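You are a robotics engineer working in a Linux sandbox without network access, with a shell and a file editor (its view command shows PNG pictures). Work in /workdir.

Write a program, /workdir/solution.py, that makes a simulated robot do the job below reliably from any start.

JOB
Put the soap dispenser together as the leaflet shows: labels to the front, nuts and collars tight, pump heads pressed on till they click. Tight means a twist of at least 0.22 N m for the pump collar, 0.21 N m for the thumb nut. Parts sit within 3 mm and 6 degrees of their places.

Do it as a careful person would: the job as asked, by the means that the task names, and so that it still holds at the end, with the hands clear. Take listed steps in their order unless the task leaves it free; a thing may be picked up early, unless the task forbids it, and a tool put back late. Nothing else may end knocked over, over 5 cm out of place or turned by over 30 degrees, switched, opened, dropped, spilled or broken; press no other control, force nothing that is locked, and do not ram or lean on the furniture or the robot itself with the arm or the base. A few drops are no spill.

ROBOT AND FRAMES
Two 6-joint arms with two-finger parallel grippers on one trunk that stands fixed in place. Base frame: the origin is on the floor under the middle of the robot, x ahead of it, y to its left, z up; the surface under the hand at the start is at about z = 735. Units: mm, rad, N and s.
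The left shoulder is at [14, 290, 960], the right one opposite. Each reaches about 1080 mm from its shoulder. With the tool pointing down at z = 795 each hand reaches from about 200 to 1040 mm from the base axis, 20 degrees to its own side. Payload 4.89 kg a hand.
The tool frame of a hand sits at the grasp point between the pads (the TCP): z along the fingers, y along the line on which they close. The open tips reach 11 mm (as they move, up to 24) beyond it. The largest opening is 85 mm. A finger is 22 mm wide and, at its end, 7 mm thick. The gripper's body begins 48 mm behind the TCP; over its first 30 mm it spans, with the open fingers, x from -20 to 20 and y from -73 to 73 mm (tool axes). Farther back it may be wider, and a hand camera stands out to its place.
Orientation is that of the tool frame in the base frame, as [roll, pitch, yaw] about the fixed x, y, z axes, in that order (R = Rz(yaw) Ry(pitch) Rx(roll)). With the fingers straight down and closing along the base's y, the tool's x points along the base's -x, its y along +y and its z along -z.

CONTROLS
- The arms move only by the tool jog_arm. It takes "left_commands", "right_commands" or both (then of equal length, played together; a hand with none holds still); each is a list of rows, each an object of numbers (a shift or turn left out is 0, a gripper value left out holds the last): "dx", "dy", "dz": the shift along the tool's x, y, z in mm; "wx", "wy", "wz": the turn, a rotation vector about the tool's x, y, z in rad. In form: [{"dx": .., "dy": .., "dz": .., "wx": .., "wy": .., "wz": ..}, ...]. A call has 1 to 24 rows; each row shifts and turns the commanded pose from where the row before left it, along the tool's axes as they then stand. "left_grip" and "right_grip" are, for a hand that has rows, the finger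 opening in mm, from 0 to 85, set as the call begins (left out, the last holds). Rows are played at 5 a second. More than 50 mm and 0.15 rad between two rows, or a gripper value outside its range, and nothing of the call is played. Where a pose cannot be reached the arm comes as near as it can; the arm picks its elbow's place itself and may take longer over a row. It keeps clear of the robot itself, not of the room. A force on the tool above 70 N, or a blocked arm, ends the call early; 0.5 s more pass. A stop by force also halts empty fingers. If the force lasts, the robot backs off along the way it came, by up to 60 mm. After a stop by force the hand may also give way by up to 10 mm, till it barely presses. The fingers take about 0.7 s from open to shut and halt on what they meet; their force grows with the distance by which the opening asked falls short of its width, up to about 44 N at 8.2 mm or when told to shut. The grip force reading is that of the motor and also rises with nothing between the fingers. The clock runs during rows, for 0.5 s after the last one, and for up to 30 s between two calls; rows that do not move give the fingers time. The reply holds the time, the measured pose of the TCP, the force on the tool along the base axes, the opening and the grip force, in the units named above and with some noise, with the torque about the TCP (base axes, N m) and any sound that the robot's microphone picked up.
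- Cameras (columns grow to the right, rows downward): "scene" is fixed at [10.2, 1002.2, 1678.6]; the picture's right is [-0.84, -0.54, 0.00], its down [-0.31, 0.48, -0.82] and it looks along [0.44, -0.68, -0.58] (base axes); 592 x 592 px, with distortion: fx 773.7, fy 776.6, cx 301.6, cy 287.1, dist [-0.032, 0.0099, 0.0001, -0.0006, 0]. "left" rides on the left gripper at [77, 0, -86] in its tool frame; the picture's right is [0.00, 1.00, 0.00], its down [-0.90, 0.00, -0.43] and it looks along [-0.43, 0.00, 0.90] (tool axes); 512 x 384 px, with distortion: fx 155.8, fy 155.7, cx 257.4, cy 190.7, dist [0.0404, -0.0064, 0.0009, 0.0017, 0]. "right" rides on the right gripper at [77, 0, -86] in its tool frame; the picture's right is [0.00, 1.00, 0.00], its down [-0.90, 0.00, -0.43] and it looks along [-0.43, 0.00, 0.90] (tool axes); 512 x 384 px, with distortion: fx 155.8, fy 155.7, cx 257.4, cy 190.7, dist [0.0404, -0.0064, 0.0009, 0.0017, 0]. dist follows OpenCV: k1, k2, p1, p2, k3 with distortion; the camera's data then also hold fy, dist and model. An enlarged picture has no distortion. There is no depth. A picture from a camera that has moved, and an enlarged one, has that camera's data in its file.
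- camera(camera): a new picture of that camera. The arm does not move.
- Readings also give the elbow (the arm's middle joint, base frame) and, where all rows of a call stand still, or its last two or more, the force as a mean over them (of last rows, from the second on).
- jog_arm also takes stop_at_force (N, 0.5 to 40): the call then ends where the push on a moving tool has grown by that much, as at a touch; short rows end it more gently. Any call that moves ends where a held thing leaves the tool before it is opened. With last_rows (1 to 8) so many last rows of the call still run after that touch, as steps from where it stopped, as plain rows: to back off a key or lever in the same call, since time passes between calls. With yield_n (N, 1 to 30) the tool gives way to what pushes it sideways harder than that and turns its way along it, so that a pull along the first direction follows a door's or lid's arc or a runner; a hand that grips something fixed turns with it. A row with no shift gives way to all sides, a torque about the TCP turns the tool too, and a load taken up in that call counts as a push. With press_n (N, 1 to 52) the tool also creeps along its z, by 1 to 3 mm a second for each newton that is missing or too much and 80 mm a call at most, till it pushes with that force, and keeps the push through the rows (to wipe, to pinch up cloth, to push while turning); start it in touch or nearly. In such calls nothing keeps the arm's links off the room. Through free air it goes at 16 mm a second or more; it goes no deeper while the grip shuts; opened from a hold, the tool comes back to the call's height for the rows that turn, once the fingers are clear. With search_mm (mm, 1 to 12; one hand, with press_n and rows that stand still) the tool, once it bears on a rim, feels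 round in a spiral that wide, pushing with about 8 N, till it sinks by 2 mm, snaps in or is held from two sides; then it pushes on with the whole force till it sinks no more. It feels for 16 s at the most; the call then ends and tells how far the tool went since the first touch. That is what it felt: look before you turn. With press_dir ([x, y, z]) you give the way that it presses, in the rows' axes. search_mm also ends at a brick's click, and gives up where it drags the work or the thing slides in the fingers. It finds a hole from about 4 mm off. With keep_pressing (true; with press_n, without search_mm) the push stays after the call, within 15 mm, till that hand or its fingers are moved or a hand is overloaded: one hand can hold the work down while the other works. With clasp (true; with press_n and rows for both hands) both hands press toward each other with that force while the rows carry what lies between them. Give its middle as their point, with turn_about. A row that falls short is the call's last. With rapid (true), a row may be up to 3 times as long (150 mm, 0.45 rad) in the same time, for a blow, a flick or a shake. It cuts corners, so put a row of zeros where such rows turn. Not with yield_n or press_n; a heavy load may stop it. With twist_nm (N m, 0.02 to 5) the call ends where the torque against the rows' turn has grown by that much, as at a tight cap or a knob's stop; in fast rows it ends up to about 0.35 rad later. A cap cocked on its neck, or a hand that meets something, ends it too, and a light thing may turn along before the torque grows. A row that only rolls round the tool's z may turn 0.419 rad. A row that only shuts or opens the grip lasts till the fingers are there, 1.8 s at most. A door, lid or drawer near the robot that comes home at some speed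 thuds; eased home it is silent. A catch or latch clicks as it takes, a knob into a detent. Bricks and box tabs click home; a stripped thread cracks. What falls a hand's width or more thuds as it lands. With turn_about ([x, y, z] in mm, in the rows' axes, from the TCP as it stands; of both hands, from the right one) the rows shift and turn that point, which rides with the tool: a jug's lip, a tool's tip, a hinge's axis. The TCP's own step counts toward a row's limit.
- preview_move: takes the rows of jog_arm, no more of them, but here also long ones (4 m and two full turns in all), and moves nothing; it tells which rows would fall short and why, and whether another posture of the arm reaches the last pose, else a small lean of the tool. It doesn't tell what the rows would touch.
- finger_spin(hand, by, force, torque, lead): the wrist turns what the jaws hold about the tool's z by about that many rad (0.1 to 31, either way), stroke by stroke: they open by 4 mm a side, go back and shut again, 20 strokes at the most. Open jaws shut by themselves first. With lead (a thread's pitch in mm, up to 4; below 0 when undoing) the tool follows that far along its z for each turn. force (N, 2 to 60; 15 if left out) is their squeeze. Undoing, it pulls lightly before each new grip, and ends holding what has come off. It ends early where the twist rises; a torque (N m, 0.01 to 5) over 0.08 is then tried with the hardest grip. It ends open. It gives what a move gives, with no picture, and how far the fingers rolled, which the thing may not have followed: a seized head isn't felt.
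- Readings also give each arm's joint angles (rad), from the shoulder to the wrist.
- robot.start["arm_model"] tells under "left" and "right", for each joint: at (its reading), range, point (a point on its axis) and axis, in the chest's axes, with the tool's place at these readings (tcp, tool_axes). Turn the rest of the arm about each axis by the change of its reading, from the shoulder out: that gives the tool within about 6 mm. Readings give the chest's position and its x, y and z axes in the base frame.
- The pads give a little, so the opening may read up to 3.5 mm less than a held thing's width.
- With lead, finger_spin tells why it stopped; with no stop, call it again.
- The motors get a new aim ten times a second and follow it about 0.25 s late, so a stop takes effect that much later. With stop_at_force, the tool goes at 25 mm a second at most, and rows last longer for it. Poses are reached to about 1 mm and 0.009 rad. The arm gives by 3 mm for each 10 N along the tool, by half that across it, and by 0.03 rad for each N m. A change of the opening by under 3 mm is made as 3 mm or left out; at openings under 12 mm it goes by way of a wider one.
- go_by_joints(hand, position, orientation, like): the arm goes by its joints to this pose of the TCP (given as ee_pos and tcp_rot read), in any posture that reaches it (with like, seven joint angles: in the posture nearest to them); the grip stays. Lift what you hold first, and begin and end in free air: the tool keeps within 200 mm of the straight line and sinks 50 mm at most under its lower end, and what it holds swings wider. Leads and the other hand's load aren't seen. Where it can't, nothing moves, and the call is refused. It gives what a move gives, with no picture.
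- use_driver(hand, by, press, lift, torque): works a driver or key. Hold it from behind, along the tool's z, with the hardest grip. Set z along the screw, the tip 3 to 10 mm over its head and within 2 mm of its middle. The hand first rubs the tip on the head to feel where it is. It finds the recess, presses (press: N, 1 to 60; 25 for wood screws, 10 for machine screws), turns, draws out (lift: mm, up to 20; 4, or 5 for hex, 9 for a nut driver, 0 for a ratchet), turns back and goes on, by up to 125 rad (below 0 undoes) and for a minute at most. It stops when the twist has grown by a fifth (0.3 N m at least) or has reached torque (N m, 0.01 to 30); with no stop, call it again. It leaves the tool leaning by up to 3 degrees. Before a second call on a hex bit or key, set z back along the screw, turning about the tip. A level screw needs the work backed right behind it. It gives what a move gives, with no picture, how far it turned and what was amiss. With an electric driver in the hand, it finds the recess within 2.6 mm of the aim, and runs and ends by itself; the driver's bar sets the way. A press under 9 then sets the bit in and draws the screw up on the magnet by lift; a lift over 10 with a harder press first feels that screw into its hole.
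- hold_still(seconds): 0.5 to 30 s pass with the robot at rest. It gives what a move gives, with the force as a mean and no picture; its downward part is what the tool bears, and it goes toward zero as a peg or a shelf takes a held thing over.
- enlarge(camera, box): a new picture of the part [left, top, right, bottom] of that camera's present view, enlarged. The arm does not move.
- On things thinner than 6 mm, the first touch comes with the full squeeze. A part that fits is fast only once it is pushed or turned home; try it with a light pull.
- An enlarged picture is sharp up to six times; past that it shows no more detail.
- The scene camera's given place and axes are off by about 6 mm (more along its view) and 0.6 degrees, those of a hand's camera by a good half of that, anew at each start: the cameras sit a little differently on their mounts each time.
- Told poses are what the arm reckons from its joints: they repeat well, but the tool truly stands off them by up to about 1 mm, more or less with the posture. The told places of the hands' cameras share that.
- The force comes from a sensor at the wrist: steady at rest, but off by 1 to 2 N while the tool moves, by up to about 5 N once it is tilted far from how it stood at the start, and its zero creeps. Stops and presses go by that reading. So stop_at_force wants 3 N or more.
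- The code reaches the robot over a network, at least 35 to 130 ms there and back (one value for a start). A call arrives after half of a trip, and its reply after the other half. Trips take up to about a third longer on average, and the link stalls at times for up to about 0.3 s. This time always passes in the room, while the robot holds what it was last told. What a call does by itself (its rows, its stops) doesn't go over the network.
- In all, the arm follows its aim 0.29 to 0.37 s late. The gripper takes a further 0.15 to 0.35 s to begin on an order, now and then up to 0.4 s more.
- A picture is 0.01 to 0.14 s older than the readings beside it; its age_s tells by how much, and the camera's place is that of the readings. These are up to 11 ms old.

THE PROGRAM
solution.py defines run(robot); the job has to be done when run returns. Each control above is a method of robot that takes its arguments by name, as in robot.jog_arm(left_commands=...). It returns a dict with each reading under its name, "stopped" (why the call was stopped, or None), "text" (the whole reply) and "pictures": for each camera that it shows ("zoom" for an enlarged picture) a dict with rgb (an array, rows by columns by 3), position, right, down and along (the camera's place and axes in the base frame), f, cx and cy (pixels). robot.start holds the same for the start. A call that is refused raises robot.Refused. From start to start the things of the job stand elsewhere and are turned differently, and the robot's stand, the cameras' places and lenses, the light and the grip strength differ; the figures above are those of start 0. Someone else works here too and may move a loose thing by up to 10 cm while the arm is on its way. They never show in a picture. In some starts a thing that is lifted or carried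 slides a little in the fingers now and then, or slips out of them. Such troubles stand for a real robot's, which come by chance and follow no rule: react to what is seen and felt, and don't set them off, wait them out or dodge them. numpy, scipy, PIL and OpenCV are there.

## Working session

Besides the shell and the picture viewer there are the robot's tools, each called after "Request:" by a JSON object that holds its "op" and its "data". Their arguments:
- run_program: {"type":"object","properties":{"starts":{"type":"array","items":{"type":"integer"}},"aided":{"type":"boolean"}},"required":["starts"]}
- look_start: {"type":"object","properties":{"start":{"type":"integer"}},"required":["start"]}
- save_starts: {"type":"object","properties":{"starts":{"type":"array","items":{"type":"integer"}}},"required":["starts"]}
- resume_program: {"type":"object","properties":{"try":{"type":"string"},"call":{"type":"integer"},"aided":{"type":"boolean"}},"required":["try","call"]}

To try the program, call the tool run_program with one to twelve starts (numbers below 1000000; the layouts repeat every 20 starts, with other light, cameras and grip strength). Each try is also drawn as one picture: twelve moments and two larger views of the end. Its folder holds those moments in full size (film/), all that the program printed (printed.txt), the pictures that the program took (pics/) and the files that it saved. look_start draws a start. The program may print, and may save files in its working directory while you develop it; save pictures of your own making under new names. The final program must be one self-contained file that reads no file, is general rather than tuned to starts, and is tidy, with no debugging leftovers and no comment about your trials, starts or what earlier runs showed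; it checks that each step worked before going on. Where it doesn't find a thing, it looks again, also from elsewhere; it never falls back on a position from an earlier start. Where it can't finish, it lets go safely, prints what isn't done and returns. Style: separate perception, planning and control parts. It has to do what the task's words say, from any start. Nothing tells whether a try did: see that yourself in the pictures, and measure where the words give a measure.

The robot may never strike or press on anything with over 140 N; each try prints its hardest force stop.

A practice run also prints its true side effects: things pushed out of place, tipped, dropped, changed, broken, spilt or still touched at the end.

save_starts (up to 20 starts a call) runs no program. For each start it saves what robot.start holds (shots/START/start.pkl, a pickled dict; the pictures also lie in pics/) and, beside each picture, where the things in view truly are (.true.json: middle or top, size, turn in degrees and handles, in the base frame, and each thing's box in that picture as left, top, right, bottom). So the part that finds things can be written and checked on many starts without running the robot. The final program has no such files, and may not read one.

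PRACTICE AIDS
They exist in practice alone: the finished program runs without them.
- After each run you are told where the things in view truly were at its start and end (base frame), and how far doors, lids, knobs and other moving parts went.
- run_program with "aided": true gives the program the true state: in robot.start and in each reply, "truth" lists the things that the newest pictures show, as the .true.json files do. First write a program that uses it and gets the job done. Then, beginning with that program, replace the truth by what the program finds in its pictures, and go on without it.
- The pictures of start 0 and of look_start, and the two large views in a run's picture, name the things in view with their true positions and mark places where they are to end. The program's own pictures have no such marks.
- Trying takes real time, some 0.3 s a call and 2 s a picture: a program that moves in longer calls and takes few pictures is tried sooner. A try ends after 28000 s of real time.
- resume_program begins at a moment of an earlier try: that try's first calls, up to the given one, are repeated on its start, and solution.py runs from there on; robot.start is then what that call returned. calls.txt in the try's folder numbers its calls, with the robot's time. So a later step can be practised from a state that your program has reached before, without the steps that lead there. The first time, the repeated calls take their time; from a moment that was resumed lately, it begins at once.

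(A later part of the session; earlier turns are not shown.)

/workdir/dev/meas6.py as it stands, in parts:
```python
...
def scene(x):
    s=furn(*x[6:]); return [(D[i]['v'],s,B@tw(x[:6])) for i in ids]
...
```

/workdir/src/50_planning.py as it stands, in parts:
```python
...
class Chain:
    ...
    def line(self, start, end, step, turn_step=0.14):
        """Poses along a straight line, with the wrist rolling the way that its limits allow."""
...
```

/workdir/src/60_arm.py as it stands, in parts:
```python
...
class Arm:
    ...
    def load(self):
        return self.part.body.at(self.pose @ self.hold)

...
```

View /workdir/viz/a.png

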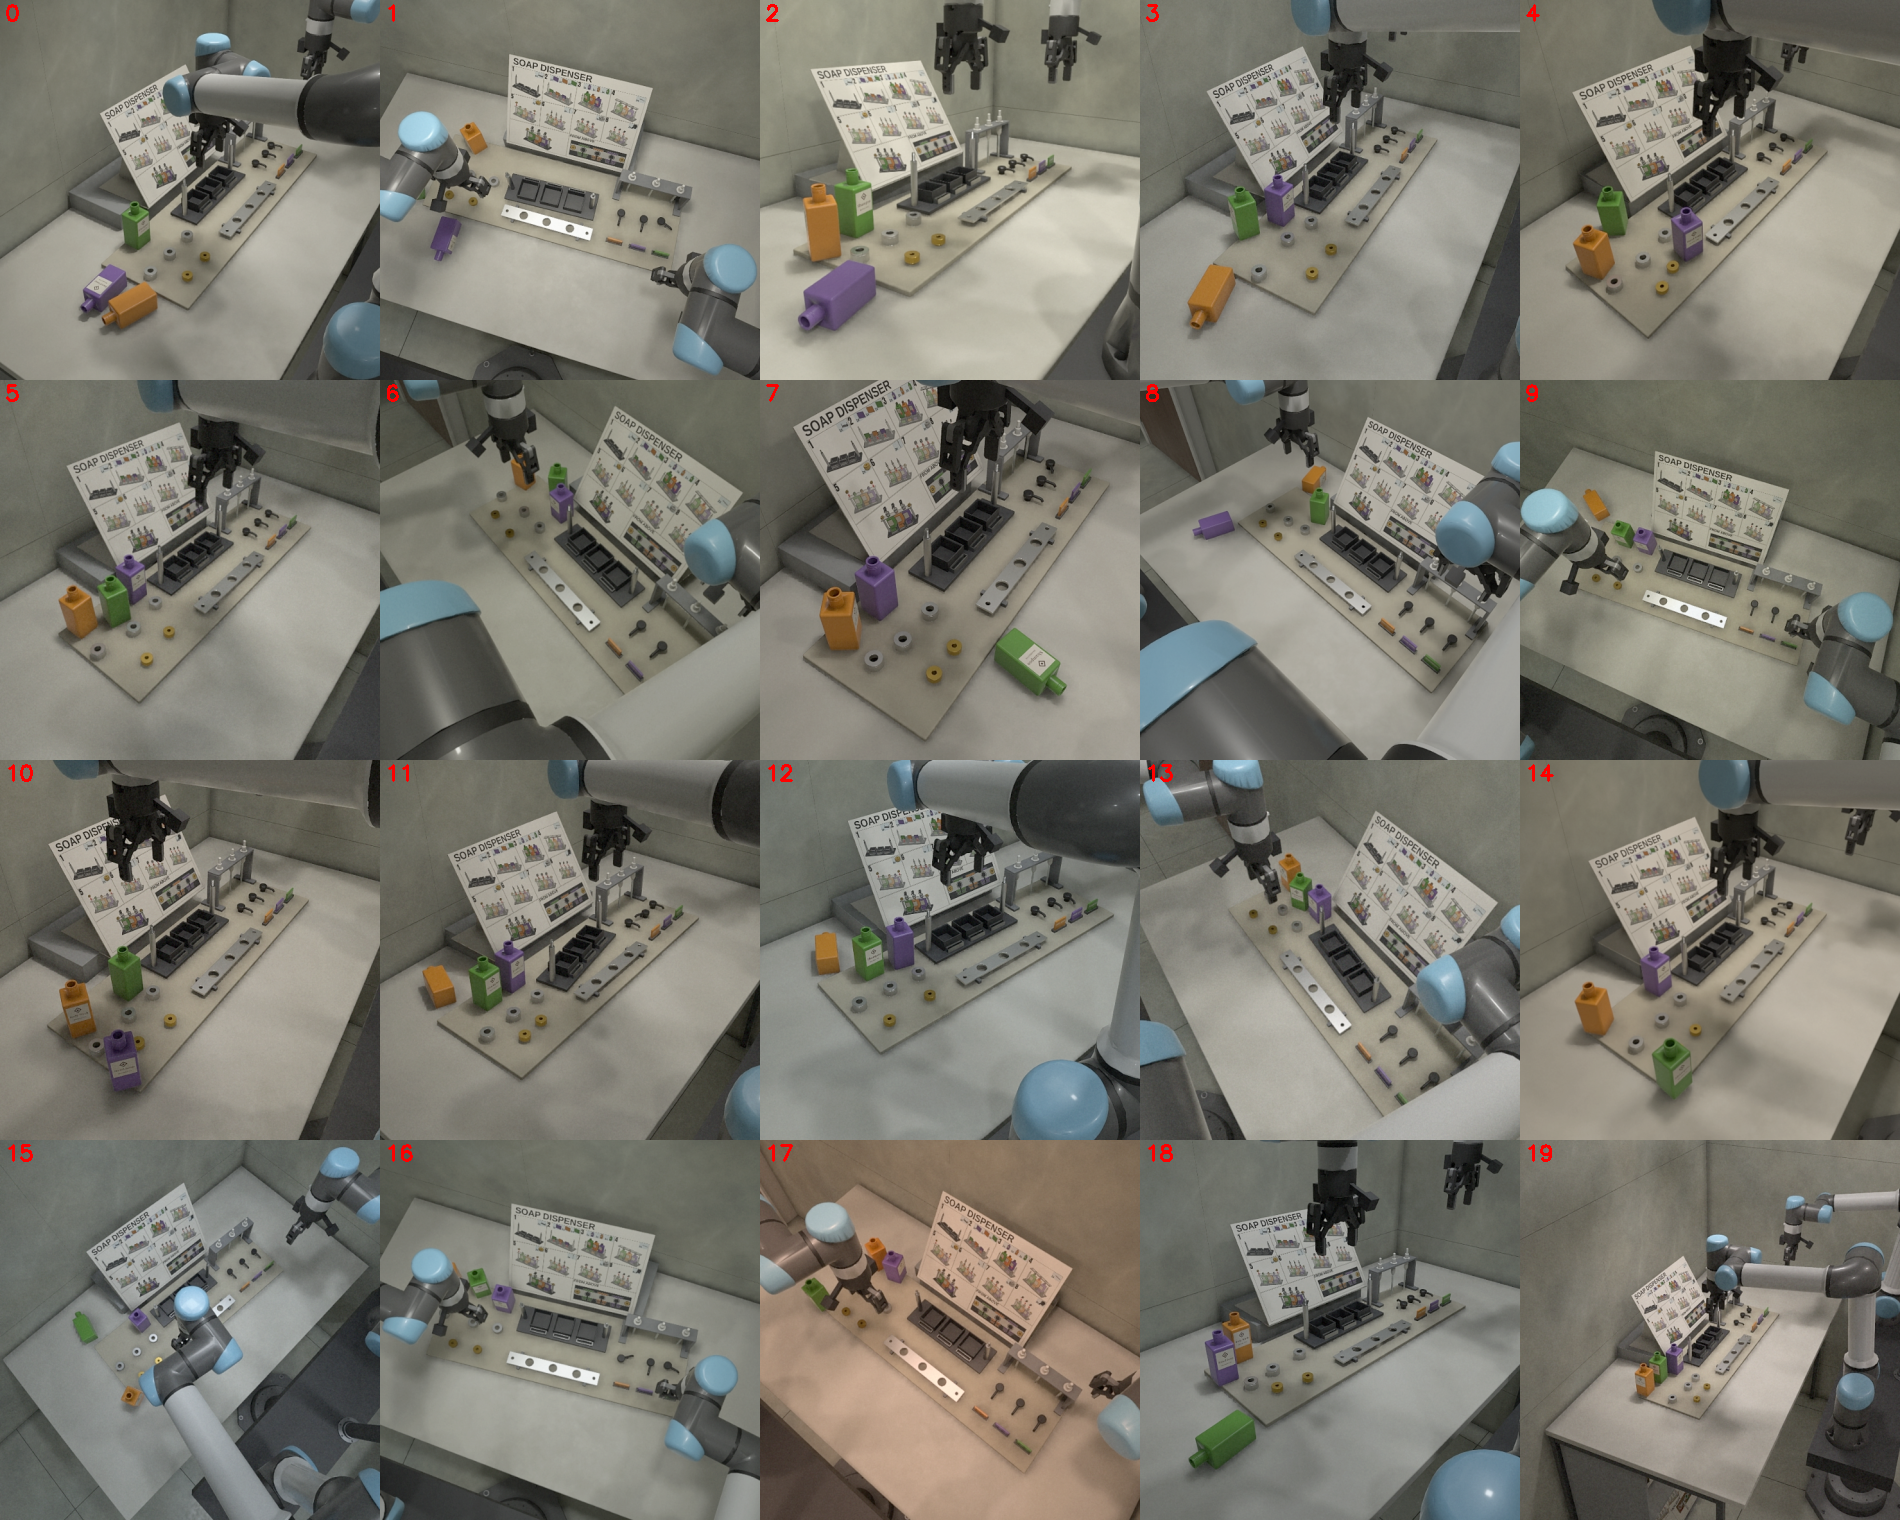

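```bash
cd /workdir && cat dev/lib.py dev/t1.py | head -60; python3 - <<'E'
import cv2,numpy as np,glob,json,pickle
out=[]
for i in range(20):
    st=pickle.load(open('shots/%d/start.pkl'%i,'rb')); p=st['pictures']['scene']
    T=json.load(open(glob.glob('shots/%d/pics/*scene.true.json'%i)[0]))['things']
    bar=[t for t in T if t['name']=='lock bar']
    if not bar: print(i,'nobar'); out.append(np.zeros((250,600,3),np.uint8)); continue
    c=np.array(bar[0]['centre']); yaw=np.radians(bar[0]['yaw']); print(i,c,bar[0]['yaw'])
    u,v=np.meshgrid(np.arange(-1200,1200,4.),np.arange(600,-400,-4.))
    P=np.stack([c[0]+np.cos(yaw)*u-np.sin(yaw)*v,c[1]+np.sin(yaw)*u+np.cos(yaw)*v,0*u+735],-1)-p['position']
    z=P@p['along']; px=P@p['right']/z*p['f']+p['cx']; py=P@p['down']/z*p['f']+p['cy']
    im=cv2.remap(p['rgb'][:,:,::-1].copy(),px.astype(np.float32),py.astype(np.float32),cv2.INTER_LINEAR)
    im=(255*(im/255.)**.7).astype(np.uint8)
    for x in range(-1000,1001,100): cv2.line(im,((x+1200)//4,140),((x+1200)//4,160 if x%500==0 else 150),(0,0,255),1)
    cv2.line(im,(0,(600-445)//4),(600,(600-445)//4),(0,0,255),1)
    cv2.putText(im,str(i),(5,20),0,.7,(0,0,255),2); out.append(im)
out.append(out[0]*0)
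cv2.imwrite('viz/a.png',np.vstack([np.hstack(out[i:i+3]) for i in range(0,21,3)]))
E
```

```text
import glob,pickle,time,sys
for _f in sorted(glob.glob('/workdir/src/*.py')): exec(compile(open(_f).read(),_f,'exec'))
np.set_printoptions(precision=2,suppress=True,linewidth=200)
def draw(v,items,z=1,g=.7,covers=(),text=''):
    im=cv2.resize((255*(v.rgb[:,:,::-1]/255.)**g).astype(np.uint8),None,fx=z,fy=z,interpolation=cv2.INTER_CUBIC)
    for b in items:
        P,o,_=v.outline(b,covers)
        for p in v.project(P): cv2.circle(im,tuple(np.round(((p+.5)*z-.5)*16).astype(int)),10,(0,0,255),-1,cv2.LINE_AA,4)
    if text: cv2.putText(im,text,(4,14),0,.45,(255,0,0),1,cv2.LINE_AA)
    return im
def mont(ims,name,cols=3):
    ims=list(ims)
    while len(ims)%cols: ims.append(ims[0]*0)
    cv2.imwrite(name,np.vstack([np.hstack(ims[i:i+cols]) for i in range(0,len(ims),cols)]))
def pp(T): return '(%.1f %.1f %.1f | yaw %.1f tilt %.1f)'%(*origin(T),heading(T[:3,0])/DEG,angle_between(T[:3,2],Z)/DEG)
exec(open('/workdir/dev/lib.py').read())
def mk(d,mount=np.eye(4),grey=None):
    T=shift(d['p']); T[:3,:3]=d['R']
    return View(d['pic'],mount,grey,[Body(hand_shape(round(d['w'])),T)])
0 [518. -78. 759.] -90.0
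1 [660.  18. 759.] -90.0
2 [536.   6. 759.] -85.0
3 [521. -16. 759.] -88.0
4 [559.  41. 759.] -91.0
5 [551. -15. 759.] -90.0
6 [537. -24. 759.] -91.0
7 [556. -23. 759.] -91.0
8 [553.  63. 759.] -91.0
9 [569.  41. 759.] -87.0
10 [520. -12. 759.] -93.0
11 [572.  14. 759.] -90.0
12 [520.  19. 759.] -91.0
13 [575.   4. 759.] -88.0
14 [652. 133. 759.] -88.0
15 [576.  71. 759.] -93.0
16 [591.   9. 759.] -85.0
17 [540.   6. 759.] -91.0
18 [584. -77. 759.] -92.0
19 [624.  84. 759.] -93.0
```

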